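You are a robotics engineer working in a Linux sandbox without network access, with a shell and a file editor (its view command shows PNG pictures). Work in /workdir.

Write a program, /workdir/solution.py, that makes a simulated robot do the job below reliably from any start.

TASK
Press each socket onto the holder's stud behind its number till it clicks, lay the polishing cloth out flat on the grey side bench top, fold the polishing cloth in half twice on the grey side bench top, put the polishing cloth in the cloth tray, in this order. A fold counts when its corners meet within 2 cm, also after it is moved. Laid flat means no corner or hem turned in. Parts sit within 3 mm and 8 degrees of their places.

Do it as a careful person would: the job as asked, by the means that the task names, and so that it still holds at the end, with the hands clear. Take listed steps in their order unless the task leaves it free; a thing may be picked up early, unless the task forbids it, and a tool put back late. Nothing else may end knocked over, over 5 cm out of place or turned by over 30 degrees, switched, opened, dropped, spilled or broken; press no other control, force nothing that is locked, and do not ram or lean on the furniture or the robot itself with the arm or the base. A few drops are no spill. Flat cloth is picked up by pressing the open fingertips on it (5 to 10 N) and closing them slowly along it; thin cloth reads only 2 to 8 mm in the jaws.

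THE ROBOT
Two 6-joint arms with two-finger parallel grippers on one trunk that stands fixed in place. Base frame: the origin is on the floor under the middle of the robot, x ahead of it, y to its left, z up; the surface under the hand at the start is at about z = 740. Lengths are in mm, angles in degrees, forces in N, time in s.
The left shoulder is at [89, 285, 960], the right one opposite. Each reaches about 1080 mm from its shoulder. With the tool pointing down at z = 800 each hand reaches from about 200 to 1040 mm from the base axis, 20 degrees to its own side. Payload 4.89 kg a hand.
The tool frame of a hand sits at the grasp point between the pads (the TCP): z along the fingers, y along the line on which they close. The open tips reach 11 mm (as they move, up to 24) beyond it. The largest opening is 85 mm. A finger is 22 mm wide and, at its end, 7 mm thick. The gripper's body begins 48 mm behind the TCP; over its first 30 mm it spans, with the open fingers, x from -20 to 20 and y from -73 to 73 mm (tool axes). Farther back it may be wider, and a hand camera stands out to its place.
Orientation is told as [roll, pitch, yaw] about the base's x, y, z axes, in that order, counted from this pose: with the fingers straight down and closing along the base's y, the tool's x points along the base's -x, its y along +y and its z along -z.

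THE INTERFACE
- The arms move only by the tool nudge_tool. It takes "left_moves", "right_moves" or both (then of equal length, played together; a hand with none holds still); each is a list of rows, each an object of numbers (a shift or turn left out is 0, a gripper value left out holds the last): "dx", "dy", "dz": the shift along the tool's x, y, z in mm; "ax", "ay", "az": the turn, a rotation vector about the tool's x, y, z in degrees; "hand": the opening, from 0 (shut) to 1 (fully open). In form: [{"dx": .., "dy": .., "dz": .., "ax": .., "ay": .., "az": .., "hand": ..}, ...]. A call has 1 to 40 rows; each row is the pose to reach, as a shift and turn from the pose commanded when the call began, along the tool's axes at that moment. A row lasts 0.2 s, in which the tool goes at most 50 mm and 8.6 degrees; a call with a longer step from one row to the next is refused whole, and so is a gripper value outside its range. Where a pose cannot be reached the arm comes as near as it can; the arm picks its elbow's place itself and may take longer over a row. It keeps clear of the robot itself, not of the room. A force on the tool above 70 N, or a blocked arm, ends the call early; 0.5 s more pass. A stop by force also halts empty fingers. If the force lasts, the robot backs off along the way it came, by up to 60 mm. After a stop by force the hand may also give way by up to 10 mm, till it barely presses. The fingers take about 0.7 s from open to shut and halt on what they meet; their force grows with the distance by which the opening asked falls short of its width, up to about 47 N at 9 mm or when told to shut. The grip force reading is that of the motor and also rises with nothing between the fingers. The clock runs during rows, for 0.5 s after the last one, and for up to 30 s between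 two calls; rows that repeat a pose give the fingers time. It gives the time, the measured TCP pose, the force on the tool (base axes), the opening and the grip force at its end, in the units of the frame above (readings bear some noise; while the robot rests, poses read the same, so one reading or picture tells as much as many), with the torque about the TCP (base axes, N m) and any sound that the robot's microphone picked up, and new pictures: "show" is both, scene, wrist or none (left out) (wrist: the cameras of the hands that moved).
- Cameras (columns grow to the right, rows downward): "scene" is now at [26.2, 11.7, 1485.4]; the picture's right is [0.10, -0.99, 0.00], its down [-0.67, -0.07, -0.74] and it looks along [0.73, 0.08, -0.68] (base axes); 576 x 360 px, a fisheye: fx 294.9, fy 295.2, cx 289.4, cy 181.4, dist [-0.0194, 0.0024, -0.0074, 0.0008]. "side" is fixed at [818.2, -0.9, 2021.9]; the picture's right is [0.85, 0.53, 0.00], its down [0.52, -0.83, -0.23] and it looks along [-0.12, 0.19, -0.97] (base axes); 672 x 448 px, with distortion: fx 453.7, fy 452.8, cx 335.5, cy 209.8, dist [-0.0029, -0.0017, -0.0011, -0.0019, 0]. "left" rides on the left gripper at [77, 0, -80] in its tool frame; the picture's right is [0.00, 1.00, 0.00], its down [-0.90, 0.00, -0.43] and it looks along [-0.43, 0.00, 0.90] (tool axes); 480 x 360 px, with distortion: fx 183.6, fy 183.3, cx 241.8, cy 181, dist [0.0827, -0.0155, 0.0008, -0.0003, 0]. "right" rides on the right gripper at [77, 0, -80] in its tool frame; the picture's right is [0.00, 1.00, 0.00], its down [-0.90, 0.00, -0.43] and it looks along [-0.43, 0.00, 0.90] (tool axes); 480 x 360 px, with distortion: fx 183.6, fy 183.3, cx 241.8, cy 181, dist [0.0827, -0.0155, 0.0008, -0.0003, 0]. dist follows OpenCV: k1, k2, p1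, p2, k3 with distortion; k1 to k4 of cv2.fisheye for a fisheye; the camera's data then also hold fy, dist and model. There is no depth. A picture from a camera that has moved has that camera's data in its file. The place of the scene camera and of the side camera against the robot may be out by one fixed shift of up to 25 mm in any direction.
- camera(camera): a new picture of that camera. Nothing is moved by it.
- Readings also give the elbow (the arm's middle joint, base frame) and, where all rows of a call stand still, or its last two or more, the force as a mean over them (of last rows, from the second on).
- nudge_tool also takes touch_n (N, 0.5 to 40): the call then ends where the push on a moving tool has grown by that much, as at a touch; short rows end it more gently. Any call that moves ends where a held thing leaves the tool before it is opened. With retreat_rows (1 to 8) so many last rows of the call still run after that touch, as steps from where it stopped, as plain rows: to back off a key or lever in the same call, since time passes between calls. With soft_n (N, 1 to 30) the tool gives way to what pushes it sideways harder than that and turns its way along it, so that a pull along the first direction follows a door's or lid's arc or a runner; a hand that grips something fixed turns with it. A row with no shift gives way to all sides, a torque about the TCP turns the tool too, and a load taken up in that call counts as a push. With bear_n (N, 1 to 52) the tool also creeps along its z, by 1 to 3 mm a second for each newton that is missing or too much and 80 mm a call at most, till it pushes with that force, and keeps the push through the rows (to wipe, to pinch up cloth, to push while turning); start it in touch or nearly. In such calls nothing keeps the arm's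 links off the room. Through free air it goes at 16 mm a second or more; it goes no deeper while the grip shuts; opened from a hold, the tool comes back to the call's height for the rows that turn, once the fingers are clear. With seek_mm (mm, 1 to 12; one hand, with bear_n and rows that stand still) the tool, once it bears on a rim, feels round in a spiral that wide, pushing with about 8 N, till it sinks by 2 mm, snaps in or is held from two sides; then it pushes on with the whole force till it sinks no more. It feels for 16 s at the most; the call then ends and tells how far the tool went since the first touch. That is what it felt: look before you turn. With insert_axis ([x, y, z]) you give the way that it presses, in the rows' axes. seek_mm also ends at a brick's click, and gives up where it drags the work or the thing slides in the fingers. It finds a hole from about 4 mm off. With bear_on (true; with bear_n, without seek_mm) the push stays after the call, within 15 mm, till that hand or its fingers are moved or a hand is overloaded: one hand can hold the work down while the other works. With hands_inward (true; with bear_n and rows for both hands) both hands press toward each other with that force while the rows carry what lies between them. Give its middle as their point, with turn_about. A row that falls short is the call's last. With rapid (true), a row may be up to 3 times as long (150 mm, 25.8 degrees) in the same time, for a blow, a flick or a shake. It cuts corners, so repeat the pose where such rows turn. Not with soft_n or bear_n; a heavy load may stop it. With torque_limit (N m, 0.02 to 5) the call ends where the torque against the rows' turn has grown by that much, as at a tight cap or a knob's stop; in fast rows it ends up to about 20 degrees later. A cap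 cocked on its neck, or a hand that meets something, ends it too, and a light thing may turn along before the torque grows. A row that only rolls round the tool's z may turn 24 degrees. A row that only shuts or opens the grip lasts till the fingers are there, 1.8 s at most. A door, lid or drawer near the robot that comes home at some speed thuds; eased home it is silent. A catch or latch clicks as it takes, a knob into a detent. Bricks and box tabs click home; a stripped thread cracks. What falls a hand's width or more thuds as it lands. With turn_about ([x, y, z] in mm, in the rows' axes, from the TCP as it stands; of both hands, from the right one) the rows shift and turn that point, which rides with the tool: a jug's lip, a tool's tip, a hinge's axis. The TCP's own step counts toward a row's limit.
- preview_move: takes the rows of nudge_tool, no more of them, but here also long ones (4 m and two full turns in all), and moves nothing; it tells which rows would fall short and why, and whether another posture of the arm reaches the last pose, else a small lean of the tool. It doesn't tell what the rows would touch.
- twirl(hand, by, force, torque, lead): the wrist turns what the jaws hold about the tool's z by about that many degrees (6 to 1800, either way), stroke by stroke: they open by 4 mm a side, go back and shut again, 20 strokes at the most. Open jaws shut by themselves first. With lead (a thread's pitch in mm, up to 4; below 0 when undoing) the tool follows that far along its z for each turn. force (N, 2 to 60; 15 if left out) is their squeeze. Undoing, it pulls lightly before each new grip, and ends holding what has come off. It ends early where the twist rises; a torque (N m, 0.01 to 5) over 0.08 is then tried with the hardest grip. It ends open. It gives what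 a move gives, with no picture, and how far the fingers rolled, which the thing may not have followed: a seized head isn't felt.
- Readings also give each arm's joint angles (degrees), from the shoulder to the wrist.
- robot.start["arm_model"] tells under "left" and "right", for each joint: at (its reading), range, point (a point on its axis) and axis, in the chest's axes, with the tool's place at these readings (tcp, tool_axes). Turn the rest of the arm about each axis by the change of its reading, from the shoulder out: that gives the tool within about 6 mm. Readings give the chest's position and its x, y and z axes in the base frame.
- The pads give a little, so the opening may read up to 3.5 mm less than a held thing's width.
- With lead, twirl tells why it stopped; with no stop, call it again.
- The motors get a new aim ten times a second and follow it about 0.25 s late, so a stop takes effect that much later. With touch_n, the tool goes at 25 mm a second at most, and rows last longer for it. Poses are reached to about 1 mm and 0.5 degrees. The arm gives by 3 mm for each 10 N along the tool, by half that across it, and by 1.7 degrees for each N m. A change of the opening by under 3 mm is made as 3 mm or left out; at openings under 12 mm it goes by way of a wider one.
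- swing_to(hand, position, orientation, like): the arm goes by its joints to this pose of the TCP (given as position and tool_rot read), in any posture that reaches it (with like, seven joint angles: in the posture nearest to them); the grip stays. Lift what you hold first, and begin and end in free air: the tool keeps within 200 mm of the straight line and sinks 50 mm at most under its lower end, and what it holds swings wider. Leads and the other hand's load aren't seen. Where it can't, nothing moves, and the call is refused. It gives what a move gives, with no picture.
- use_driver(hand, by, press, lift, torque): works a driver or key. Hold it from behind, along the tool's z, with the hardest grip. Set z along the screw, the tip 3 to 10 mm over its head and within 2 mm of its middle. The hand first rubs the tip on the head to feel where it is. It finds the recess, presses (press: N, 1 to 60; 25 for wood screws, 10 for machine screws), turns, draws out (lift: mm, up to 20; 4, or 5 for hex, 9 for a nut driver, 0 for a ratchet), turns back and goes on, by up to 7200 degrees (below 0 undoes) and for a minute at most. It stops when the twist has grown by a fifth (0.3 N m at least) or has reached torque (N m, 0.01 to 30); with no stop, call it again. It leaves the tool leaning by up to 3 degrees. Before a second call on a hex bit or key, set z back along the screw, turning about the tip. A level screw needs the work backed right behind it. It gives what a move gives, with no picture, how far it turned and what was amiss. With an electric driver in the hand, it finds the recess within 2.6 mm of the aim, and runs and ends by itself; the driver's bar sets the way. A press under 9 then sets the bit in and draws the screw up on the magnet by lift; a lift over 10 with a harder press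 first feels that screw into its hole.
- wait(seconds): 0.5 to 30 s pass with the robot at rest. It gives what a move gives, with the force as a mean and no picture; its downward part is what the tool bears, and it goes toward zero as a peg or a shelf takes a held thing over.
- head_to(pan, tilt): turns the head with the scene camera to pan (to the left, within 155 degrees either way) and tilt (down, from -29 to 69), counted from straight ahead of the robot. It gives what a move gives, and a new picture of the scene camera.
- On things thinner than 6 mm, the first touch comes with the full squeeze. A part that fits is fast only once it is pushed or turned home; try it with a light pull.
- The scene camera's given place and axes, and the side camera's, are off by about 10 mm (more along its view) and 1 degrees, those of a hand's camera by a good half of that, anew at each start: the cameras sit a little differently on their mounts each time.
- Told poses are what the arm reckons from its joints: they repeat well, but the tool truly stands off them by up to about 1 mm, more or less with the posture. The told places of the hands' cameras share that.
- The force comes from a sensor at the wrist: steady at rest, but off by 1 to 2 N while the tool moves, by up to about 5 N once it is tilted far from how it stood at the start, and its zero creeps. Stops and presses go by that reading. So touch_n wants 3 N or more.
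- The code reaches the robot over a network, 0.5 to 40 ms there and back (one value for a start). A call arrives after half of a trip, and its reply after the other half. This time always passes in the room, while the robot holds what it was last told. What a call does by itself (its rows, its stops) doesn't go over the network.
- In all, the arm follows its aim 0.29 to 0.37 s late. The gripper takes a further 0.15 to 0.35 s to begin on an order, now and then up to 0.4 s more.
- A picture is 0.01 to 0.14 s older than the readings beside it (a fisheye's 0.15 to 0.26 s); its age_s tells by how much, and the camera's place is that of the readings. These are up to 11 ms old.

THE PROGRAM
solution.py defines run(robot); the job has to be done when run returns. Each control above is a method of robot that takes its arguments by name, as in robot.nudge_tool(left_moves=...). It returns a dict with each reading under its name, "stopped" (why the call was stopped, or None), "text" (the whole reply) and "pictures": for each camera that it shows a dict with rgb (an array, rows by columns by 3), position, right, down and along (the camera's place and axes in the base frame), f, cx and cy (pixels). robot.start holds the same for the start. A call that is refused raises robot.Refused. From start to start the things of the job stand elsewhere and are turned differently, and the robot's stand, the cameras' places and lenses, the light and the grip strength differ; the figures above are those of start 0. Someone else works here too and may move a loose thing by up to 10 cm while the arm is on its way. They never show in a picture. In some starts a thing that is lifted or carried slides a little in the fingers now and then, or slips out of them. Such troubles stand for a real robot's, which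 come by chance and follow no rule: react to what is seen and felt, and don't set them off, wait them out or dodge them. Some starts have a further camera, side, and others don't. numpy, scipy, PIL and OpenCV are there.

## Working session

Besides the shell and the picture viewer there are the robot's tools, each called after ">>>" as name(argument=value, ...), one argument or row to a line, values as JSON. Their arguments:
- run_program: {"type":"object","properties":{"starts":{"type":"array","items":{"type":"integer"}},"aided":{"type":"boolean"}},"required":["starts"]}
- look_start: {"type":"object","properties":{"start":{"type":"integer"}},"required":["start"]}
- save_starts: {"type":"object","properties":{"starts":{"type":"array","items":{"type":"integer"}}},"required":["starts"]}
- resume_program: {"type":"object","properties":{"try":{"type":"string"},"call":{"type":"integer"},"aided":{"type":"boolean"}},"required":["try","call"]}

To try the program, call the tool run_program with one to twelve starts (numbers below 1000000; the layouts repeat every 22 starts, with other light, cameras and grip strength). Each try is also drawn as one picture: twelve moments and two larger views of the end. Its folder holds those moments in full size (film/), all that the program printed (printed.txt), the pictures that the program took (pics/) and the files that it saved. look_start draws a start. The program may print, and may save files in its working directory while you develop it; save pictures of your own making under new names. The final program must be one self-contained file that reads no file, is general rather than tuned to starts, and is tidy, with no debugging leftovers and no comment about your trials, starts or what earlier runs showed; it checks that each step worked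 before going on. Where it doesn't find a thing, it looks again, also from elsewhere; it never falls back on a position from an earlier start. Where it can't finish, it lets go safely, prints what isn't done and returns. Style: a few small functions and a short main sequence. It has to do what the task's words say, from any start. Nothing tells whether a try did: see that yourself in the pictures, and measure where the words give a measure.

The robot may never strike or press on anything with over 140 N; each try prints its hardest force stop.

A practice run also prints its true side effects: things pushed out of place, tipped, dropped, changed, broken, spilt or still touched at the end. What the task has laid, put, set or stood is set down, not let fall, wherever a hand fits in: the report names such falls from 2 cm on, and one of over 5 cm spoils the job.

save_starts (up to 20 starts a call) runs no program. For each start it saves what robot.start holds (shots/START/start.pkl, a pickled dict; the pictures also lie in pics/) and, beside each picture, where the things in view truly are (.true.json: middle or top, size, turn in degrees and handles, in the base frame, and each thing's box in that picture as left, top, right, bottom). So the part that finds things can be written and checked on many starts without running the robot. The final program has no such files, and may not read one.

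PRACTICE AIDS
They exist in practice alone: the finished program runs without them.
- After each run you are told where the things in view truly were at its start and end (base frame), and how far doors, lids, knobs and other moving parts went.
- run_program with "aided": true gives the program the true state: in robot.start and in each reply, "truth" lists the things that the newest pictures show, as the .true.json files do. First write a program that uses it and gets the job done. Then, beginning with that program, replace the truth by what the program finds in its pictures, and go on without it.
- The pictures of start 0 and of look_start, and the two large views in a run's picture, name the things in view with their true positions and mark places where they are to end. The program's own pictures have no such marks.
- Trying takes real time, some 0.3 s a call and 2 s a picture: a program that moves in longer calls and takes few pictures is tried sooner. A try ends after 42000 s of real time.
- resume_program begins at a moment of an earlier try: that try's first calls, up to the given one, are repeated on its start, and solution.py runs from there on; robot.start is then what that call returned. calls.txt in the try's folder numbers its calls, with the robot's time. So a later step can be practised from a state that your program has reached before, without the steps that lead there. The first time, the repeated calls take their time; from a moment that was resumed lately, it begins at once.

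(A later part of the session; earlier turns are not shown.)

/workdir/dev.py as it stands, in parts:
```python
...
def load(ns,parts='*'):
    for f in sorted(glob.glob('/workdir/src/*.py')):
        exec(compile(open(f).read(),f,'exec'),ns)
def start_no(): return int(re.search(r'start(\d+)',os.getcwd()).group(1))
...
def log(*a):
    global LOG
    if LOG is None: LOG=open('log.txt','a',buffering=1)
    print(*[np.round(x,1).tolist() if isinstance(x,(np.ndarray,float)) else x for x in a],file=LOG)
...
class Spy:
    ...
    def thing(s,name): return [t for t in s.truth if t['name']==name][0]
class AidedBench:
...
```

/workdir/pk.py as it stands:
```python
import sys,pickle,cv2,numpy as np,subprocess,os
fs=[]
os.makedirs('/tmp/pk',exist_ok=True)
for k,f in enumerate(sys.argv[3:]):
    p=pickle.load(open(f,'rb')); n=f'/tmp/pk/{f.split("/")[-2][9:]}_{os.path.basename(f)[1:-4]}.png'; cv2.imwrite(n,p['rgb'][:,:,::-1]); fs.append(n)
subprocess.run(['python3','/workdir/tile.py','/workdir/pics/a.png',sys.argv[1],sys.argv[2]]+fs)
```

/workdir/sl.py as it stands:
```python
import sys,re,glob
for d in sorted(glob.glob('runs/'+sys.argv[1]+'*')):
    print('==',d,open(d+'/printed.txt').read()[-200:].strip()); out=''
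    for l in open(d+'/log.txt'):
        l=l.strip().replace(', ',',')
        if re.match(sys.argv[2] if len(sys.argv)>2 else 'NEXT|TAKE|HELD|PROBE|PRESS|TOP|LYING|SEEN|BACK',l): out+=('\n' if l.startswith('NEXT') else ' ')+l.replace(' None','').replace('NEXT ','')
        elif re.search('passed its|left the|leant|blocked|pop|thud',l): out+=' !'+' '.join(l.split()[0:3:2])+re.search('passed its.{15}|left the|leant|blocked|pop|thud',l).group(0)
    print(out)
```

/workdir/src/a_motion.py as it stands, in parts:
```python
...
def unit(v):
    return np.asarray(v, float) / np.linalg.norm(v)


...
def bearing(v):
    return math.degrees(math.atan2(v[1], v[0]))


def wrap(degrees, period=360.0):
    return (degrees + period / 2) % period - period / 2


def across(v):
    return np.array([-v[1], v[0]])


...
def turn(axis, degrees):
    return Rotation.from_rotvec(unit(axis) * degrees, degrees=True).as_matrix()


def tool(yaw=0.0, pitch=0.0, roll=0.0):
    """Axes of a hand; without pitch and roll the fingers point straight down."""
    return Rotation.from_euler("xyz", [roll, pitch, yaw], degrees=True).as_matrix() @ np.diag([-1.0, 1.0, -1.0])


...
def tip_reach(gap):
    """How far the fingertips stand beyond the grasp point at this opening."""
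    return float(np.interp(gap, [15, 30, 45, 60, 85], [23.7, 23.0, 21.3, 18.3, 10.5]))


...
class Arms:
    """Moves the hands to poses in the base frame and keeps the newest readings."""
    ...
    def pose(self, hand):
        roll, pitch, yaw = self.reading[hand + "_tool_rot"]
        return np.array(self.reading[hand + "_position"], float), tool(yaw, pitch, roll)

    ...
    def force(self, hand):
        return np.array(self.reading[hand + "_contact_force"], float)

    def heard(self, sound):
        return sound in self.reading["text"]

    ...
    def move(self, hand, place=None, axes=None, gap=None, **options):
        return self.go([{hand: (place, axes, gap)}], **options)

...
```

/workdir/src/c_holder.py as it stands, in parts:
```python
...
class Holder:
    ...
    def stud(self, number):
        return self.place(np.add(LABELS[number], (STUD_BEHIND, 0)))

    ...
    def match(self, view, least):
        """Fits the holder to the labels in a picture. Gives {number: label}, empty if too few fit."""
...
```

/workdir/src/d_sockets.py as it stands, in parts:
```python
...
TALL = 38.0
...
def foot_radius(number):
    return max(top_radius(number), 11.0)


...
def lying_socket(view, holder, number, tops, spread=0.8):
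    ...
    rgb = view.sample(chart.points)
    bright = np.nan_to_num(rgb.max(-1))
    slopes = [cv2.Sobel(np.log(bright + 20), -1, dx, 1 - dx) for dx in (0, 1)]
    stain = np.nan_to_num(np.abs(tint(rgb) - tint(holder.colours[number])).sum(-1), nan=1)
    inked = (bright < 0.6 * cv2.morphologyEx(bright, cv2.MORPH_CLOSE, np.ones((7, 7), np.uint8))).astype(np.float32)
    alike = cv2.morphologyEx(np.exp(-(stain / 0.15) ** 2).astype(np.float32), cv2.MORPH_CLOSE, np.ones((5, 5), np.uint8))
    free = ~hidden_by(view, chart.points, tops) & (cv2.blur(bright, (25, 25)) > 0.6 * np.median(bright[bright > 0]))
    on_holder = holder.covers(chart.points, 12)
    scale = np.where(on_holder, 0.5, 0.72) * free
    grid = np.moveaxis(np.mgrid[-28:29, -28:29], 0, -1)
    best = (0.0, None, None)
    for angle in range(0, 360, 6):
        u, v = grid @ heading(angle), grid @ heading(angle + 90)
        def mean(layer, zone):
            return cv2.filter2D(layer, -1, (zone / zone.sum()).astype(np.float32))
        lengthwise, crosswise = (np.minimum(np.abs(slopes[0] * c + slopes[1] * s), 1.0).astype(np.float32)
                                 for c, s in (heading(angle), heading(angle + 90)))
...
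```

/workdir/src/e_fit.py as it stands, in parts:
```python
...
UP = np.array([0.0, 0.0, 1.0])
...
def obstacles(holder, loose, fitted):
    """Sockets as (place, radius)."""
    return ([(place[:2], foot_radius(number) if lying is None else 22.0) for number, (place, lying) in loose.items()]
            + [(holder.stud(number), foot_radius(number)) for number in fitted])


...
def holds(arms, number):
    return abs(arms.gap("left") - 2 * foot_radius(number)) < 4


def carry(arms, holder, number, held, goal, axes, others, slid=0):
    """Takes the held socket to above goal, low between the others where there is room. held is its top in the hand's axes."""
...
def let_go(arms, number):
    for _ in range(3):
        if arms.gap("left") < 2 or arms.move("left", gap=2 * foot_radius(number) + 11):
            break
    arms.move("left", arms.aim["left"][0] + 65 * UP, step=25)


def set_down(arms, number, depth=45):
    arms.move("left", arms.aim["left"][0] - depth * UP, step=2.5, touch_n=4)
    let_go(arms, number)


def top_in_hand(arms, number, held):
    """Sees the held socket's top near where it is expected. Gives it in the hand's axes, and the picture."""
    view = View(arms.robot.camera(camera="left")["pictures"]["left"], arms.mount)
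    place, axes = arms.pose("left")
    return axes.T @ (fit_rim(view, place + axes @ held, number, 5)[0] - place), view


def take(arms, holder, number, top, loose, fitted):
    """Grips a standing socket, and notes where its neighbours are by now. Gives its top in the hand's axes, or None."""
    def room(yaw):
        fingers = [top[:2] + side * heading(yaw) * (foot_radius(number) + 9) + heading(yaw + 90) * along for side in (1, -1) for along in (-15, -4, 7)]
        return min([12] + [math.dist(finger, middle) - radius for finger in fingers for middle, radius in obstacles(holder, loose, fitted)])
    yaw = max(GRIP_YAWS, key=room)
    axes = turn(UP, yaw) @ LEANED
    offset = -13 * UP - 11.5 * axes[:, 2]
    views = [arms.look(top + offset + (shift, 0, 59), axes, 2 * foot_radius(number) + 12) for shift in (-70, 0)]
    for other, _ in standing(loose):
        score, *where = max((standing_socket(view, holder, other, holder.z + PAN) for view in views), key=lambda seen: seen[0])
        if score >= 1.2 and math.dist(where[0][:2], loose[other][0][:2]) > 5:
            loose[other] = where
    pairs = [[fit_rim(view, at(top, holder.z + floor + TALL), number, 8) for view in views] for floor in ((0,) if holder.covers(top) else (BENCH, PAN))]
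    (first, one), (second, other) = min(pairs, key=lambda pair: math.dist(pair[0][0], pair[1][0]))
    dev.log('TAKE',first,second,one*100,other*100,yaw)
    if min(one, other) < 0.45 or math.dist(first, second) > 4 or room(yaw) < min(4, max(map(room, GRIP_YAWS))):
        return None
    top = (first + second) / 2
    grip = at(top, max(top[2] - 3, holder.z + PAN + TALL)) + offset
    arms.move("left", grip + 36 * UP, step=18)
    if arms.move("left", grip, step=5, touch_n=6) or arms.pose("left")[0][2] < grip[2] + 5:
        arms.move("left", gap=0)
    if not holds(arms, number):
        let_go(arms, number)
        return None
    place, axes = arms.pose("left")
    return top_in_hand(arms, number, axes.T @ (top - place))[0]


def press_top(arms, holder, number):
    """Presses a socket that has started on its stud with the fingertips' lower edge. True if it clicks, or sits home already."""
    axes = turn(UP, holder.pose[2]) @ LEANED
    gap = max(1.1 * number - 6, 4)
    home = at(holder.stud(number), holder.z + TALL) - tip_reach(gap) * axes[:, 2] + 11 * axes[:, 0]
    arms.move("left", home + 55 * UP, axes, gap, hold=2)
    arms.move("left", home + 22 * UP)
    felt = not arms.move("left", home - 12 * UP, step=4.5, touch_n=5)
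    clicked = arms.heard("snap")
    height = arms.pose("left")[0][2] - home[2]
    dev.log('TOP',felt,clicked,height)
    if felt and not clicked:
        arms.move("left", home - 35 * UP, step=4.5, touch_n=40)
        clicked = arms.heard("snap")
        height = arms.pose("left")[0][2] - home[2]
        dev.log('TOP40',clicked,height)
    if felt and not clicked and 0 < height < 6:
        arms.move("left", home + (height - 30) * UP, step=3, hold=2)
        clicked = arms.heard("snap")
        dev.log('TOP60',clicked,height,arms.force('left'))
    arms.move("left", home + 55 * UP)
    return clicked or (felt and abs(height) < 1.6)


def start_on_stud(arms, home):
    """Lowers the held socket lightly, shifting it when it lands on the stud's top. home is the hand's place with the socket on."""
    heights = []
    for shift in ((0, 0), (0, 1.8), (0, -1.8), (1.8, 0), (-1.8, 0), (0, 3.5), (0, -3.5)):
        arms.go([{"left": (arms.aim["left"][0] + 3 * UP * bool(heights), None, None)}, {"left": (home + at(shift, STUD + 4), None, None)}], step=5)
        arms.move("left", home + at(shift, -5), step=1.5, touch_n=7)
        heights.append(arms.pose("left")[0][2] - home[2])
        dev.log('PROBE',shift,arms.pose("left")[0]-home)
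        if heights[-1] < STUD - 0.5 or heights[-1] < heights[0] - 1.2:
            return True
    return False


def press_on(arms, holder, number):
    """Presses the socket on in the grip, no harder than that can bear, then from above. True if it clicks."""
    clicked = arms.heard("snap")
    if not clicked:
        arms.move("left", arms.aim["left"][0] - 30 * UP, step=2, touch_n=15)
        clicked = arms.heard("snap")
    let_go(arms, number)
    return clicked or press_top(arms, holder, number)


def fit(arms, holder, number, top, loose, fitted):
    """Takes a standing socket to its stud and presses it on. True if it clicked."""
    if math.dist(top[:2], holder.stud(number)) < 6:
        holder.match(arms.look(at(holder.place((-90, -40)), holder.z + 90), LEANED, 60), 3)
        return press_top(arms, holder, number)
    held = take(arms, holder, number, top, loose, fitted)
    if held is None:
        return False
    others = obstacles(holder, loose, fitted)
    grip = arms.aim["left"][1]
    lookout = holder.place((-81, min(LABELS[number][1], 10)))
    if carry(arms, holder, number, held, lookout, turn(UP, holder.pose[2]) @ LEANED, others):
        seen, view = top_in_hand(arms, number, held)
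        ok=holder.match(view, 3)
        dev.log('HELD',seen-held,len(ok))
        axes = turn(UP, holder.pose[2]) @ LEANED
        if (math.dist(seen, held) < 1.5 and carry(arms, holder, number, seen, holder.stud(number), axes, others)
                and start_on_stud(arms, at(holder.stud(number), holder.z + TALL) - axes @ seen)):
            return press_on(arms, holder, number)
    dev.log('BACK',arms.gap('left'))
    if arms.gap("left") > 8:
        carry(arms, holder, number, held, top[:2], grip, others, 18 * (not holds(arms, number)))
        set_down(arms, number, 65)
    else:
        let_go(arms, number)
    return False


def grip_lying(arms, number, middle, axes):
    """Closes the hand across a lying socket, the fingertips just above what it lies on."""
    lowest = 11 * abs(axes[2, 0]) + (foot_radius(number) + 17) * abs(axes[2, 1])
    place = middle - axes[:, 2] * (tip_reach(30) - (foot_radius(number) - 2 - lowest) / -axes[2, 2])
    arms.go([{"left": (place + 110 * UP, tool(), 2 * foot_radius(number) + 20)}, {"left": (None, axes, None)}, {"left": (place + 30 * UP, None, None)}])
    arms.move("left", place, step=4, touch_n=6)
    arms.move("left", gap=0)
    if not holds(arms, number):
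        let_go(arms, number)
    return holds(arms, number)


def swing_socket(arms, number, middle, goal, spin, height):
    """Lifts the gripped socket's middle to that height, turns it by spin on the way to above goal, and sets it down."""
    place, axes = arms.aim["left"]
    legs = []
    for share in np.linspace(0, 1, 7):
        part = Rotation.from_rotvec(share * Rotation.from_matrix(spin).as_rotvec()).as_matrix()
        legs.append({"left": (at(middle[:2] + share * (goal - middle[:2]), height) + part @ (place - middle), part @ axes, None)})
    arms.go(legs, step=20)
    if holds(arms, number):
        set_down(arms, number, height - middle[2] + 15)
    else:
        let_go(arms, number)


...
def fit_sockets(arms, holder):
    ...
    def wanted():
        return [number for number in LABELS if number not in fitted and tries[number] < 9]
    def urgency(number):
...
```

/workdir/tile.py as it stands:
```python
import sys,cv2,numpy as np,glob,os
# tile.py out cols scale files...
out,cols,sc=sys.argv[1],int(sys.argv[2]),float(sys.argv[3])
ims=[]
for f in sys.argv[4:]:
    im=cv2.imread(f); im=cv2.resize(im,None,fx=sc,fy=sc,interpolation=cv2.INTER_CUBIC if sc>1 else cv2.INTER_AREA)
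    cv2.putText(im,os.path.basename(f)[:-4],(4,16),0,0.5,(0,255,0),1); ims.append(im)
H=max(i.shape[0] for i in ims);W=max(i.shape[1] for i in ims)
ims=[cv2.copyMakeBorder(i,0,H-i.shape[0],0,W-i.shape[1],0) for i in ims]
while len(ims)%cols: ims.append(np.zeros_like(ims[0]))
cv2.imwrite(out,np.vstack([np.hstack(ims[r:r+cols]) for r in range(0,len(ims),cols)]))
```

```bash
cd /workdir; python - <<'E'
s=open('src/e_fit.py').read()
a=s.index('def start_on_stud'); b=s.index('def press_on')
s=s[:a]+'''def start_on_stud(arms, home):
    """Lowers the held socket and feels for the stud. home is the hand's place with the socket on."""
    arms.move("left", home + (STUD + 6) * UP, step=5)
    arms.move("left", home - 5 * UP, step=2, touch_n=4)
    first=arms.pose("left")[0]-home
    arms.move("left", hold=2, bear_n=15, seek_mm=4, insert_axis=(arms.aim["left"][1].T @ -UP).tolist())
    dev.log('PROBE',first,arms.pose("left")[0]-home,arms.force('left'),arms.heard('snap'))
    return True


'''+s[b:]
s=s.replace('''    clicked = arms.heard("snap")
    if not clicked:
        arms.move("left", arms.aim["left"][0] - 30 * UP, step=2, touch_n=15)
        clicked = arms.heard("snap")
    let_go''','''    clicked = arms.heard("snap")
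    let_go''')
s=s.replace("- axes @ seen)):","- axes @ seen + {12:(0,-2.8,0),21:(-2.8,0,0),19:(0,3,0),10:(3,0,0),14:(-2,2,0),22:(2.5,-2.5,0)}.get(number,(0,0,0)))):")
s=s.replace("tries[number] < 9","tries[number] < 2")
open('src/e_fit.py','w').write(s)
E
```

```text
(no output)
```

>>> run_program(
  starts=[5,9],
  aided=true,
)

```text
start 5: the program ran to its end; ended at 499 s after 317 calls; force stops 0; side effects: none; picture: runs/015_start5/film.png
truly, at the start (base frame, mm): ten millimetre socket middle [670.0, 499.0, 763.0], turned -90.0 degrees; eleven millimetre socket middle [730.0, 475.0, 763.0], turned -53.0 degrees; twelve millimetre socket middle [670.0, 353.0, 763.0], turned -16.0 degrees; thirteen millimetre socket middle [730.0, 378.0, 763.0], turned 21.0 degrees; fourteen millimetre socket middle [730.0, 572.0, 763.0], turned 58.0 degrees; fifteen millimetre socket middle [670.0, 402.0, 763.0], turned 95.0 degrees; seventeen millimetre socket middle [730.0, 426.0, 763.0], turned 132.0 degrees; nineteen millimetre socket middle [670.0, 450.0, 763.0], turned 169.0 degrees; twenty-one millimetre socket middle [730.0, 523.0, 763.0], turned -154.0 degrees; twenty-two millimetre socket middle [670.0, 547.0, 763.0], turned -117.0 degrees; twenty-four millimetre socket middle [730.0, 329.0, 763.0], turned -80.0 degrees; polishing cloth middle [800.0, 58.0, 760.0], its own corners [[809.0, 188.0, 741.0], [790.0, 68.0, 741.0], [742.0, -65.0, 741.0], [789.0, -46.0, 752.0]], 20% lying open; grey side bench top top [913.0, 145.0, 740.0], turned -90.0 degrees; cloth tray inside top [765.0, -205.0, 744.0], turned -98.0 degrees; cloth tray middle [765.0, -205.0, 757.0], turned -98.0 degrees; draining pan middle [700.0, 450.0, 746.0],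 turned -90.0 degrees
truly, at the end (base frame, mm): ten millimetre socket middle [911.0, 530.0, 771.0], turned -90.0 degrees; eleven millimetre socket middle [911.0, 488.0, 771.0], turned -52.0 degrees; twelve millimetre socket middle [911.0, 446.0, 772.0], turned -13.0 degrees; thirteen millimetre socket middle [910.0, 404.0, 771.0], turned 22.0 degrees; fourteen millimetre socket middle [910.0, 362.0, 771.0], turned 57.0 degrees; fifteen millimetre socket middle [910.0, 320.0, 771.0], turned 95.0 degrees; seventeen millimetre socket middle [849.0, 527.0, 771.0], turned 132.0 degrees; nineteen millimetre socket middle [849.0, 476.0, 771.0], turned 169.0 degrees; twenty-one millimetre socket middle [849.0, 425.0, 771.0], turned -154.0 degrees; twenty-two millimetre socket middle [848.0, 374.0, 771.0], turned -116.0 degrees; twenty-four millimetre socket middle [848.0, 323.0, 771.0], turned -79.0 degrees; polishing cloth middle [800.0, 58.0, 760.0], its own corners [[809.0, 188.0, 741.0], [790.0, 68.0, 741.0], [742.0, -65.0, 741.0], [789.0, -46.0, 752.0]], 20% lying open; grey side bench top top [913.0, 145.0, 740.0], turned -90.0 degrees; cloth tray inside top [765.0, -205.0, 744.0], turned -98.0 degrees; socket holder middle [871.0, 425.0, 751.0], turned -90.0 degrees; draining pan middle [700.0, 450.0, 746.0], turned -90.0 degrees
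[]

start 9: the program ran to its end; ended at 433 s after 277 calls; force stops 0; side effects: none; picture: runs/015_start9/film.png
truly, at the start (base frame, mm): ten millimetre socket middle [620.0, 399.0, 763.0], turned -90.0 degrees; eleven millimetre socket middle [680.0, 375.0, 763.0], turned -53.0 degrees; twelve millimetre socket middle [620.0, 253.0, 763.0], turned -16.0 degrees; thirteen millimetre socket middle [680.0, 278.0, 763.0], turned 21.0 degrees; fourteen millimetre socket middle [680.0, 472.0, 763.0], turned 58.0 degrees; fifteen millimetre socket middle [620.0, 302.0, 763.0], turned 95.0 degrees; seventeen millimetre socket middle [680.0, 326.0, 763.0], turned 132.0 degrees; nineteen millimetre socket middle [620.0, 350.0, 763.0], turned 169.0 degrees; twenty-one millimetre socket middle [680.0, 423.0, 763.0], turned -154.0 degrees; twenty-two millimetre socket middle [620.0, 447.0, 763.0], turned -117.0 degrees; twenty-four millimetre socket middle [680.0, 229.0, 763.0], turned -80.0 degrees; polishing cloth middle [740.0, -29.0, 763.0], its own corners [[759.0, 88.0, 741.0], [738.0, -32.0, 741.0], [682.0, -153.0, 762.0], [704.0, 32.0, 745.0]], 22% lying open; grey side bench top top [863.0, 45.0, 740.0], turned -90.0 degrees; cloth tray inside top [712.0, -270.0, 744.0], turned -64.0 degrees; draining pan middle [650.0, 350.0, 746.0], turned -90.0 degrees; cloth tray middle [712.0, -270.0, 757.0], turned -64.0 degrees
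truly, at the end (base frame, mm): ten millimetre socket middle [860.0, 430.0, 771.0], turned -89.0 degrees; eleven millimetre socket middle [860.0, 388.0, 771.0], turned -52.0 degrees; twelve millimetre socket middle [860.0, 346.0, 771.0], turned -12.0 degrees; thirteen millimetre socket middle [860.0, 304.0, 771.0], turned 21.0 degrees; fourteen millimetre socket middle [860.0, 262.0, 771.0], turned 58.0 degrees; fifteen millimetre socket middle [860.0, 220.0, 771.0], turned 96.0 degrees; seventeen millimetre socket middle [798.0, 427.0, 771.0], turned 132.0 degrees; nineteen millimetre socket middle [798.0, 376.0, 771.0], turned 169.0 degrees; twenty-one millimetre socket middle [798.0, 325.0, 771.0], turned -153.0 degrees; twenty-two millimetre socket middle [798.0, 274.0, 771.0], turned -116.0 degrees; twenty-four millimetre socket middle [798.0, 223.0, 771.0], turned -79.0 degrees; polishing cloth middle [740.0, -29.0, 763.0], its own corners [[759.0, 88.0, 741.0], [738.0, -32.0, 741.0], [682.0, -153.0, 762.0], [704.0, 32.0, 745.0]], 22% lying open; grey side bench top top [863.0, 45.0, 740.0], turned -90.0 degrees; cloth tray inside top [712.0, -270.0, 744.0], turned -64.0 degrees; socket holder middle [820.0, 325.0, 751.0], turned -90.0 degrees; draining pan middle [650.0, 350.0, 746.0], turned -90.0 degrees
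[]
```

```bash
cd /workdir; python sl.py 015_start 'NEXT|PROBE|TOP|BACK|LYING' | sed -E 's/\[[0-9]{3}[^]]*\]//' | cut -c1-170; grep -h seek_mm runs/015_start*/log.txt | sed -E 's/.*insert_axis=\[[^]]*\]//' | cut -c1-210 | sed -E 's/[0-9.]+/N/g' | sort | uniq -c
```

```text
== runs/015_start5 []

11  PROBE [-0.1,-0.5,7.5] [-0.8,-0.7,4.4] [1.6,2.0,-2.0] False TOP True False 4.4 TOP40 True -0.3
13  PROBE [-0.2,0.1,7.3] [-0.7,-0.5,4.9] [1.2,2.7,-1.3] False TOP True False 4.6 TOP40 True -0.2
14  PROBE [-0.8,-0.5,10.3] [1.7,-1.2,4.4] [1.2,2.0,-0.9] False TOP True False 4.8 TOP40 True -0.5
15 
10  PROBE [0.5,0.9,10.7] [-3.1,0.3,4.7] [1.3,1.9,-0.6] False TOP True False 4.8 TOP40 True -0.2
12  PROBE [-0.3,1.0,9.1] [0.7,2.8,5.0] [0.7,3.4,-1.4] False TOP True False 4.9 TOP40 True 1.1
17  PROBE [0.6,1.2,8.9] [-0.8,-0.7,5.7] [0.8,2.8,-1.5] False TOP True False 5.7 TOP40 True -0.1
21  PROBE [-1.7,-0.6,10.5] [2.7,-0.4,5.3] [0.2,2.7,-2.0] False TOP True False 5.2 TOP40 True -0.1
24  PROBE [-0.6,-0.4,7.5] [-0.9,-0.3,4.3] [1.6,2.2,-2.0] False TOP True False 4.2 TOP40 True 0.0
19  PROBE [-1.5,-0.4,10.5] [-0.7,-3.2,5.4] [0.9,2.2,-1.0] False TOP True False 5.4 TOP40 True -0.3
22  PROBE [-1.9,0.8,9.3] [-2.0,2.1,5.9] [0.2,2.6,-1.8] False TOP True False 5.6 TOP40 True 0.0
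15  PROBE [-0.4,-0.2,7.5] [-0.9,0.2,5.1] [1.5,2.3,-1.9] False TOP True False 5.1 TOP40 True -0.4
== runs/015_start9 []

11  PROBE [0.2,0.5,8.1] [-0.7,-1.0,3.5] [1.7,0.6,2.6] False TOP True False 3.4 TOP40 True -0.6
13  PROBE [-1.3,-0.1,8.1] [-1.0,-0.5,5.0] [1.2,-0.4,3.8] False TOP True False 4.7 TOP40 True -0.4
14  PROBE [-0.5,1.1,10.5] [0.7,-2.0,5.5] [1.8,-0.4,3.9] False TOP True False 5.0 TOP40 True -0.5
15 
10  PROBE [-0.2,0.5,10.5] [-4.2,-0.8,4.8] [1.9,0.4,4.4] False TOP True False 4.4 TOP40 True -1.0 !#128 press_topleft the
12  PROBE [0.1,0.9,9.2] [-1.5,0.6,4.4] [0.2,0.1,2.8] False TOP True False 4.5 TOP40 True -0.4
17  PROBE [-0.4,-0.5,8.4] [-1.3,-0.4,5.1] [1.7,0.2,2.8] False TOP True False 4.5 TOP40 True -0.6
21  PROBE [-1.5,0.0,10.4] [1.0,-0.3,5.3] [1.8,0.0,3.3] False TOP True False 5.1 TOP40 True -0.3
24  PROBE [-0.6,1.0,8.6] [-0.4,-1.1,7.1] [0.0,-0.7,2.3] False TOP True False 6.5 TOP40 True -0.0
19  PROBE [-0.6,0.2,10.5] [-0.7,-2.8,5.1] [2.6,0.5,2.3] False TOP True False 4.7 TOP40 True -0.4
22  PROBE [-1.5,1.9,8.7] [-2.8,2.6,3.7] [1.7,0.4,3.2] False TOP True False 3.5 TOP40 True -0.4
15  PROBE [-0.7,0.1,7.5] [-1.2,-0.9,3.4] [1.9,-0.6,2.6] False TOP True False 3.3 TOP40 True -0.5
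      8  the left tool went since the first touch: [-N, -N, -N] | stopped in row N (left hand): it sank and bears again, or is held from two sides; the commanded pose is now the measured one
      6  the left tool went since the first touch: [-N, N, -N] | stopped in row N (left hand): it sank and bears again, or is held from two sides; the commanded pose is now the measured one
      6  the left tool went since the first touch: [N, -N, -N] | stopped in row N (left hand): it sank and bears again, or is held from two sides; the commanded pose is now the measured one
      2  the left tool went since the first touch: [N, N, -N] | stopped in row N (left hand): it sank and bears again, or is held from two sides; the commanded pose is now the measured one
```

```bash
cd /workdir; python - <<'E'
s=open('src/e_fit.py').read()
a=s.index('def press_top'); b=s.index('def grip_lying')
s=s[:a]+'''def press_top(arms, holder, number, spot):
    """Presses a socket that has started on its stud with the fingertips' lower edge. True if it clicks, or sits home already."""
    axes = turn(UP, holder.pose[2]) @ LEANED
    gap = max(1.1 * number - 6, 4)
    home = at(spot, holder.z + TALL) - tip_reach(gap) * axes[:, 2] + 11 * axes[:, 0]
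    arms.move("left", home + 50 * UP, axes, gap, hold=2)
    arms.move("left", home + 22 * UP)
    arms.move("left", home - 25 * UP, step=4.5, touch_n=40)
    clicked, height = arms.heard("snap"), arms.pose("left")[0][2] - home[2]
    dev.log('TOP40',clicked,height)
    if not clicked and 1.6 < height < 7:
        arms.move("left", home + (height - 26) * UP, step=3, hold=2)
        clicked = arms.heard("snap")
        dev.log('TOP60',clicked,height,arms.force('left'))
    arms.move("left", home + 55 * UP)
    return clicked or abs(height) < 1.6


def feel_for_stud(arms):
    """Lowers the held socket and feels round with it. True if it has started on a stud."""
    arms.move("left", arms.aim["left"][0] - 20 * UP, step=2, touch_n=4)
    z=arms.pose("left")[0]
    arms.move("left", hold=2, bear_n=15, seek_mm=4, insert_axis=(arms.aim["left"][1].T @ -UP).tolist())
    dev.log('PROBE',arms.pose("left")[0]-z,arms.heard('it sank'))
    return arms.heard("it sank") or arms.heard("snap")


def press_on(arms, holder, number, held):
    """Lets go of a socket that has started on its stud and presses it home; if it jams, eases it and presses again."""
    for tries_left in (2, 1, 0):
        place, axes = arms.pose("left")
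        clicked = arms.heard("snap")
        let_go(arms, number)
        if clicked or press_top(arms, holder, number, place + axes @ held):
            return True
        if not tries_left or not grip_at(arms, number, place, axes):
            return False
        feel_for_stud(arms)


def fit(arms, holder, number, top, loose, fitted):
    """Takes a standing socket to its stud and presses it on. True if it clicked."""
    if math.dist(top[:2], holder.stud(number)) < 3:
        return press_top(arms, holder, number, top)
    held = take(arms, holder, number, top, loose, fitted)
    if held is None:
        return False
    others = obstacles(holder, loose, fitted)
    grip = arms.aim["left"][1]
    lookout = holder.place((-81, min(LABELS[number][1], 10)))
    if carry(arms, holder, number, held, lookout, turn(UP, holder.pose[2]) @ LEANED, others):
        seen, view = top_in_hand(arms, number, held)
        ok=holder.match(view, 3)
        dev.log('HELD',seen-held,len(ok))
        if (math.dist(seen, held) < 1.5 and carry(arms, holder, number, seen, holder.stud(number), turn(UP, holder.pose[2]) @ LEANED, others)
                and feel_for_stud(arms)):
            return press_on(arms, holder, number, seen)
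    dev.log('BACK',arms.gap('left'))
    if arms.gap("left") > 8:
        carry(arms, holder, number, held, top[:2], grip, others, slid=0 if holds(arms, number) else 18)
        set_down(arms, number, 65)
    else:
        let_go(arms, number)
    return False


'''+s[b:]
s=s.replace('''    grip = at(top, max(top[2] - 3, holder.z + PAN + TALL)) + offset
    arms.move("left", grip + 36 * UP, step=18)
    if arms.move("left", grip, step=5, touch_n=6) or arms.pose("left")[0][2] < grip[2] + 5:
        arms.move("left", gap=0)
    if not holds(arms, number):
        let_go(arms, number)
        return None
''','''    if not grip_at(arms, number, at(top, max(top[2] - 3, holder.z + PAN + TALL)) + offset, axes):
        return None
''')
s=s.replace('''def top_in_hand''','''def grip_at(arms, number, place, axes, spare=12):
    """Comes down to this pose and closes on the socket. If it is not there, lets go and goes up again."""
    arms.move("left", place + 36 * UP, axes, 2 * foot_radius(number) + spare, step=25, hold=1)
    if arms.move("left", place, step=5, touch_n=6) or arms.pose("left")[0][2] < place[2] + 7:
        arms.move("left", gap=0)
    if holds(arms, number):
        return True
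    let_go(arms, number)
    return False


def top_in_hand''')
a=s.index('''    arms.go([{"left": (place + 110 * UP'''); b=s.index('def swing_socket')
s=s[:a]+'''    arms.go([{"left": (place + 110 * UP, tool(), None)}, {"left": (None, axes, None)}])
    return grip_at(arms, number, place, axes, 20)


'''+s[b:]
s=s.replace("tries[number] < 2","tries[number] < 9")
open('src/e_fit.py','w').write(s)
s=open('src/d_sockets.py').read()
s=s.replace("np.where(on_holder, 0.5, 0.72) * free","np.where(on_holder, 0.5, 0.62) * free")
open('src/d_sockets.py','w').write(s)
E
grep -n "def holds" -A2 src/e_fit.py; cat summ.py lg.py | head -30
```

```text
34:def holds(arms, number):
35-    return abs(arms.gap("left") - 2 * foot_radius(number)) < 4
36-
import pickle,json,glob
for i in range(24):
    s=pickle.load(open(f'shots/{i}/start.pkl','rb'))
    th={}
    for f in glob.glob(f'shots/{i}/pics/*.true.json'):
        for t in json.load(open(f))['things']: th[t['name']]=t
    print('==',i,list(s['pictures']) if 'pictures' in s else [k for k in ('scene','left','right','side') if k in s], s['left_position'],s['right_position'],s['head pan, tilt'],s['chest position'])
    so=[(n.split()[0],t['centre'],t['size'][0],t['size'][2]) for n,t in th.items() if 'socket' in n]
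    print('   ',len(so),' '.join(f"{a}:{b[0]:.0f},{b[1]:.0f},{b[2]:.0f}/{c:.0f}x{d:.0f}" for a,b,c,d in so))
    for n,t in th.items():
        if 'socket' not in n: print('   ',n,{k:v for k,v in t.items() if k not in('name','box','corners')})
import sys,re,glob
for d in sorted(glob.glob('runs/'+sys.argv[1]+'*')):
    print(d)
    for l in open(d+'/log.txt'):
        if len(sys.argv)>2 and not re.search(sys.argv[2],l): continue
        l=re.sub(r' ?\|? ?(left|right)_mean force: \[[^]]*\]|stops so far[^|]*|nudge_ | r\[[^]]*\]|show=\w+|; the commanded pose.*','',l.rstrip())
        print(l[:int(sys.argv[3]) if len(sys.argv)>3 else 200])
```

```bash
cd /workdir; python lg.py 007_start4 'CLOTH|camera' 150 | tail -14; ls runs/007_start4/*.pkl | tail -22 | xargs -n1 basename | tr '\n' ' '; tail -3 runs/007_start4/calls.txt | cut -c1-150; ls runs | grep -E '^00[789]'
```

```text
#20 camera look_at_cloth t=None (1s) camera=left
    CLOTH [[849, 225, 741], [612, 22, 741], [852, -201, 741], [785, -36, 741]] 0.7 771.0
    CLOTH [[832, 222, 744], [633, 20, 787], [850, -187, 775], [785, -36, 741]] 0.7 801.0
    CLOTH [[691, 213, 799], [667, 184, 1083], [662, -120, 1069], [671, -106, 784]] 0.2 1097.0
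    CLOTH [[514, 213, 705], [495, 179, 991], [493, -118, 979], [493, -108, 693]] 0.1 1005.0
    CLOTH [[597, 233, 741], [855, 179, 746], [850, -119, 741], [573, -101, 741]] 0.8 760.0
#33 camera look_at_cloth t=None (1s) camera=left
    CLOTH [[601, 234, 741], [842, 173, 742], [832, -132, 742], [573, -100, 741]] 0.9 756.0
    CLOTH [[619, 227, 741], [859, 176, 783], [834, -135, 788], [592, -100, 741]] 0.8 801.0
    CLOTH [[646, 234, 833], [666, 180, 1079], [650, -130, 1080], [662, -91, 796]] 0.1 1096.0
    CLOTH [[473, 234, 741], [497, 177, 986], [482, -126, 989], [482, -93, 706]] 0.1 1005.0
    CLOTH [[603, 227, 741], [858, 180, 745], [841, -125, 745], [586, -107, 741]] 0.8 765.0
#46 camera look_at_cloth t=None (1s) camera=left
    CLOTH [[603, 227, 741], [857, 178, 742], [844, -124, 757], [587, -107, 741]] 0.9 761.0
p014_scene.pkl p015_scene.pkl p016_left.pkl p016_right.pkl p016_scene.pkl p020_left.pkl p025_left.pkl p025_right.pkl p027_scene.pkl p028_scene.pkl p029_left.pkl p029_right.pkl p029_scene.pkl p033_left.pkl p038_left.pkl p038_right.pkl p040_scene.pkl p041_scene.pkl p042_left.pkl p042_right.pkl p042_scene.pkl p046_left.pkl 44 121.9 s nudge_tool
45 124.5 s nudge_tool
46 124.6 s camera
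007_start0
007_start12
007_start4
007_start6
008_start4
009_start4
```

```bash
cd /workdir; cat > xc.py <<'E'
# cloth experiments (dev)
import dev
from dev import log
dev.load(globals())
def corners(spy): return np.array(spy.thing('polishing cloth')['own_corners'])
def survey(arms,spy,bench,mid=None,h=380):
    mid=bench.spread if mid is None else mid
    arms.go([{"left": (at(mid + [-8, 0], bench.z + h), tool(), OPEN),"right": (at(mid + [-100, -330], bench.z + 300), tool(30), OPEN)}], hold=1, show='both')
    c=corners(spy); log('SURVEY',spy.n,[round(math.dist(c[i],c[(i+1)%4])) for i in range(4)],[round(math.dist(c[i],c[i+2])) for i in range(2)]); return c
def grip_axes(hand,outward,lean):
    home = -45 if hand == "left" else 45
    return turn(at(across(outward), 0), lean) @ tool(home + wrap(bearing(outward) - 90 - home, 180))
def pinch2(arms, bench, grips, gap=40.0, lean=3.0, press=8.0, lift=30, axes=None):
    axes = axes or {hand: grip_axes(hand,o,lean) for hand,(s,o) in grips.items()}
    def poses(height, opening):
        return {hand: (at(spot, bench.z + height) - axes[hand][:, 2] * tip_reach(gap), axes[hand], opening) for hand, (spot, _) in grips.items()}
    arms.go([poses(110, gap)])
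    arms.go([poses(9, gap)], step=30)
    arms.go([{hand: (None, None, gap) for hand in grips}], hold=5, bear_n=press)
    arms.go([{hand: (None, None, opening) for hand in grips} for opening in [*np.linspace(gap, 0, 5)[1:], 0]], bear_n=press, show='wrist')
    log('PINCH',[arms.gap(h) for h in grips])
def both(arms,places,gap=None,axes=None):
    return {h:(p,None if axes is None else axes[h],gap) for h,p in zip(HANDS,places)}
def tips(mid,half,height,bench): return [at(mid+s*half,bench.z+height+23.7) for s in (1,-1)]
def taut(arms,most=25,n=3):
    l,r=(arms.aim[h][0] for h in HANDS); d=unit(l-r)
    arms.go([both(arms,[l+d*most,r-d*most])],step=2,touch_n=n)
    l,r=(arms.pose(h)[0] for h in HANDS); log('TAUT',np.linalg.norm(l-r)); return np.linalg.norm(l-r)
def release(arms,way,gap=30):
    P=[arms.aim[h][0] for h in HANDS]
    arms.go([both(arms,[p+at(way,0)*gap/2 for p in P],gap)],hold=2,show='wrist')
    arms.go([both(arms,[p+at(way,0)*gap/2+[0,0,90] for p in P],gap)],step=25)
E
cat > solution.py <<'E'
import sys; sys.path.insert(0,'/workdir')
from xc import *
def run(robot):
    spy=dev.Spy(robot); spy.start=spy.wait(seconds=0.5); arms=Arms(spy)
    spy.truth=spy.nudge_tool(left_moves=[{}],show='both')['truth']
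    bench=dev.AidedBench(spy); log(bench.front,bench.spread)
    c=corners(spy)[:,:2]; e=unit(c[0]-c[3]); out=across(e)
    g=40
    pinch2(arms,bench,{'left':(c[0]-e*16-out*(g/2-5),out),'right':(c[3]+e*16-out*(g/2-5),out)},g)
    l,r=(arms.aim[h][0][:2] for h in HANDS); span=math.dist(l,r); half=np.array([0,span/2-3]); y=bench.spread[1]; f=bench.front
    ax={'left':tool(-90),'right':tool(90)}
    arms.go([both(arms,tips((l+r)/2,(l-r)/2,30,bench),0)],step=15,hold=1,show='wrist')
    arms.go([both(arms,tips(np.array([f+150,y]),half,250,bench),0,ax),both(arms,tips(np.array([f+300,y]),half,360,bench)),both(arms,tips(np.array([f+400,y]),half,350,bench))],step=25,hold=4,show='both')
    arms.go([both(arms,tips(np.array([f+x,y]),half,h,bench)) for x,h in ((390,310),(270,200),(110,60),(50,20))],step=20,show='both')
    release(arms,np.array([-1,0]))
    c=survey(arms,spy,bench)
E
```

```text
(no output)
```

>>> resume_program(
  try="007_start4",
  call=46,
  aided=true,
)

```text
start 4: the program ran to its end; ended at 153 s after 12 calls; force stops 0; side effects: none; picture: runs/016_start4/film.png
truly, at the start (base frame, mm): ten millimetre socket middle [620.0, 449.0, 763.0], turned -90.0 degrees; eleven millimetre socket middle [680.0, 425.0, 763.0], turned -53.0 degrees; twelve millimetre socket middle [620.0, 303.0, 763.0], turned -16.0 degrees; thirteen millimetre socket middle [680.0, 328.0, 763.0], turned 21.0 degrees; fourteen millimetre socket middle [680.0, 522.0, 763.0], turned 58.0 degrees; fifteen millimetre socket middle [620.0, 352.0, 763.0], turned 95.0 degrees; seventeen millimetre socket middle [680.0, 376.0, 763.0], turned 132.0 degrees; nineteen millimetre socket middle [620.0, 400.0, 763.0], turned 169.0 degrees; twenty-one millimetre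 socket middle [680.0, 473.0, 763.0], turned -154.0 degrees; twenty-two millimetre socket middle [620.0, 497.0, 763.0], turned -117.0 degrees; twenty-four millimetre socket middle [680.0, 279.0, 763.0], turned -80.0 degrees; polishing cloth middle [750.0, 8.0, 760.0], its own corners [[759.0, 138.0, 741.0], [740.0, 18.0, 741.0], [692.0, -115.0, 741.0], [739.0, -96.0, 752.0]], 20% lying open; grey side bench top top [863.0, 95.0, 740.0], turned -90.0 degrees; cloth tray inside top [718.0, -279.0, 744.0], turned -80.0 degrees; draining pan middle [650.0, 400.0, 746.0], turned -90.0 degrees; socket holder middle [820.0, 375.0, 751.0], turned -90.0 degrees
truly, at the end (base frame, mm): ten millimetre socket middle [620.0, 449.0, 763.0], turned -90.0 degrees; eleven millimetre socket middle [680.0, 425.0, 763.0], turned -53.0 degrees; twelve millimetre socket middle [620.0, 303.0, 763.0], turned -16.0 degrees; thirteen millimetre socket middle [680.0, 328.0, 763.0], turned 21.0 degrees; fourteen millimetre socket middle [680.0, 522.0, 763.0], turned 58.0 degrees; fifteen millimetre socket middle [620.0, 352.0, 763.0], turned 95.0 degrees; seventeen millimetre socket middle [680.0, 376.0, 763.0], turned 132.0 degrees; nineteen millimetre socket middle [620.0, 400.0, 763.0], turned 169.0 degrees; twenty-one millimetre socket middle [680.0, 473.0, 763.0], turned -154.0 degrees; twenty-two millimetre socket middle [620.0, 497.0, 763.0], turned -117.0 degrees; twenty-four millimetre socket middle [680.0, 279.0, 763.0], turned -80.0 degrees; polishing cloth middle [838.0, 13.0, 751.0], its own corners [[859.0, 203.0, 744.0], [867.0, 139.0, 741.0], [855.0, -178.0, 754.0], [878.0, -73.0, 741.0]], 23% lying open; grey side bench top top [863.0, 95.0, 740.0], turned -90.0 degrees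; cloth tray inside top [717.0, -318.0, 744.0], turned -80.0 degrees; cloth tray middle [717.0, -318.0, 757.0], turned -80.0 degrees
```

```bash
cd /workdir; python lg.py 016 . 230; python pk.py 4 0.75 $(ls runs/016_start4/p*_{left,scene}.pkl | sort | sed -n '3,12p')
```

```text
runs/016_start4
#1 wait  t=125.6 (1s) seconds=0.5
#2  t=126.5 (3s) L[718.3,41.2,1119.8] F[0.1,-0.5,-0.1] g85.0/0 
    CLOTH [[603, 227, 741], [857, 178, 742], [844, -124, 757], [587, -107, 741]] 0.9 761.0
535.5 [725.5, 40.0]
#3  t=129.5 (2s) L[615.3,209.6,872.1] F[-0.3,-0.5,-0.1] g40.2/0 R[601.7,-91.5,871.8] F[0.0,0.0,0.3] g40.2/0
#4  t=131.0 (2s) L[616.0,209.7,771.3] F[0.5,0.1,0.3] g40.2/0 R[601.7,-91.3,771.3] F[0.3,0.4,0.2] g40.2/0
#5  t=132.8 (5s) L[616.6,209.5,763.6] F[-2.0,1.4,9.3] g40.6/2 R[602.3,-91.4,764.0] F[-1.0,-0.3,7.2] g40.6/1 bear_n=8.0
#6  t=140.5 (34s) L[617.1,209.2,764.7] F[-0.7,-0.5,7.9] g2.7/12 R[603.3,-91.0,765.8] F[1.1,0.2,8.3] g2.3/24 bear_n=8.0 
    CLOTH [[619, 224, 741], [846, 181, 742], [832, -126, 754], [603, -104, 741]] 0.8 760.0
PINCH [2.7, 2.3]
#7  t=141.7 (6s) L[616.9,209.7,789.8] F[0.1,0.5,-0.6] g2.7/12 R[602.2,-91.3,789.5] F[0.0,0.3,-0.4] g2.3/24 
    CLOTH [[619, 224, 765], [842, 182, 742], [830, -123, 755], [602, -104, 765]] 0.8 781.0
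#8  t=146.3 (18s) L[836.6,185.5,1118.7] F[0.3,0.6,-0.3] g2.7/12 R[825.5,-108.7,1112.1] F[-0.1,0.4,0.1] g2.3/25  right hand out of reach, approached as far as the arm can: row 18 (row 18: joint 3 at its end (1 is at the shoulder); 
    CLOTH [[836, 200, 1095], [857, 187, 801], [859, -122, 797], [825, -121, 1087]] 0.1 1110.0
#9  t=147.3 (6s) L[851.1,186.1,1111.4] F[-0.4,0.6,0.3] g2.7/12 R[827.8,-108.7,1109.6] F[0.0,0.1,-0.2] g2.3/24  right hand out of reach, approached as far as the arm can: row 1 (row 1: joint 3 at its end (1 is at the shoulder); sho
    CLOTH [[851, 201, 1087], [877, 182, 793], [858, -131, 793], [827, -121, 1085]] 0.1 1103.0
#10  t=148.6 (5s) L[836.9,185.8,1110.7] F[0.3,0.0,-0.1] g29.6/0 R[812.9,-108.7,1110.0] F[0.1,0.4,-0.2] g30.4/0 
    CLOTH [[859, 203, 744], [867, 139, 741], [855, -177, 754], [878, -73, 741]] 0.2 782.0
#11  t=149.8 (2s) L[835.5,185.9,1139.9] F[0.2,0.4,0.0] g29.6/0 R[811.7,-108.7,1138.8] F[0.1,0.7,-0.1] g30.4/0 left hand out of reach, approached as far as the arm can: row 2 (row 2: joint 3 at its end (1 is at the shoulder); short
#12  t=153.1 (4s) L[717.2,39.3,1119.1] F[-0.1,0.4,0.1] g85.0/0 R[625.4,-291.0,1039.8] F[0.0,0.3,0.0] g85.0/0 
    CLOTH [[859, 203, 744], [867, 139, 741], [855, -178, 754], [878, -73, 741]] 0.2 782.0
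SURVEY 12 [65, 317, 108, 277] [381, 212]
```

View /workdir/pics/a.png

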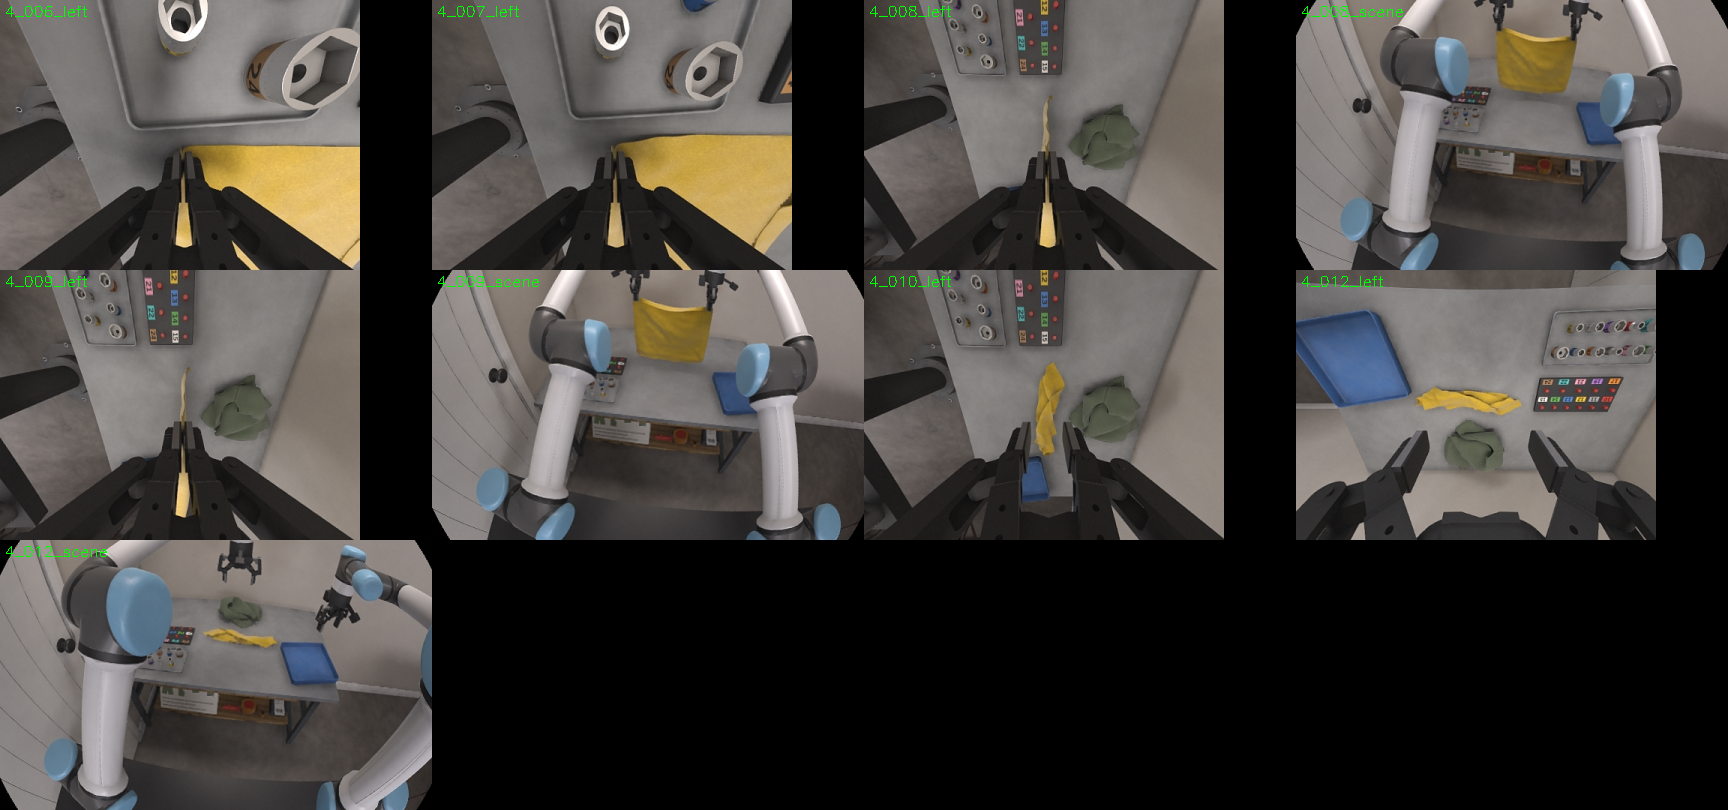

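```bash
cd /workdir; cat >> xc.py <<'E'
def begin(robot):
    spy=dev.Spy(robot); arms=Arms(spy)
    r=spy.nudge_tool(left_moves=[{}],show='both'); spy.truth=r['truth']
    if not [t for t in spy.truth if 'bench' in t['name']]: spy.truth=spy.truth+[dict(name='grey side bench top',top=BENCHES[dev.start_no()%22])]
    return spy,arms,dev.AidedBench(spy)
BENCHES={4:[863,95,740]}
def pitched(p): return {'left':turn([0,1,0],-p)@tool(-90),'right':turn([0,1,0],-p)@tool(90)}
def held(mid,half,height,bench,axes,gap=None):
    return {h:(at(np.array(mid)+s*np.array(half),bench.z+height)-axes[h][:,2]*23.7,axes[h],gap) for h,s in zip(HANDS,(1,-1))}
E
cat > solution.py <<'E'
import sys; sys.path.insert(0,'/workdir')
from xc import *
def run(robot):
    spy,arms,bench=begin(robot)
    c=corners(spy)[:,:2]; e=unit(c[0]-c[3]); out=across(e)
    g=40
    pinch2(arms,bench,{'left':(c[0]-e*16-out*(g/2-5),out),'right':(c[3]+e*16-out*(g/2-5),out)},g)
    l,r=(arms.aim[h][0][:2] for h in HANDS); span=math.dist(l,r); half=np.array([0,span/2-1]); y=bench.spread[1]+10; f=bench.front
    arms.go([both(arms,tips((l+r)/2,(l-r)/2,30,bench),0)],step=15)
    assert arms.go([held((f+x,y),half,h,bench,pitched(p)) for x,h,p in ((150,250,10),(300,340,35),(390,340,45))],step=25,hold=4,show='scene')
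    assert arms.go([held((f+x,y),half,h,bench,pitched(p)) for x,h,p in ((385,305,45),(270,200,35),(110,60,25),(50,20,20))],step=20,show='both')
    release(arms,np.array([-1,0]))
    c=survey(arms,spy,bench)
E
```

```text
(no output)
```

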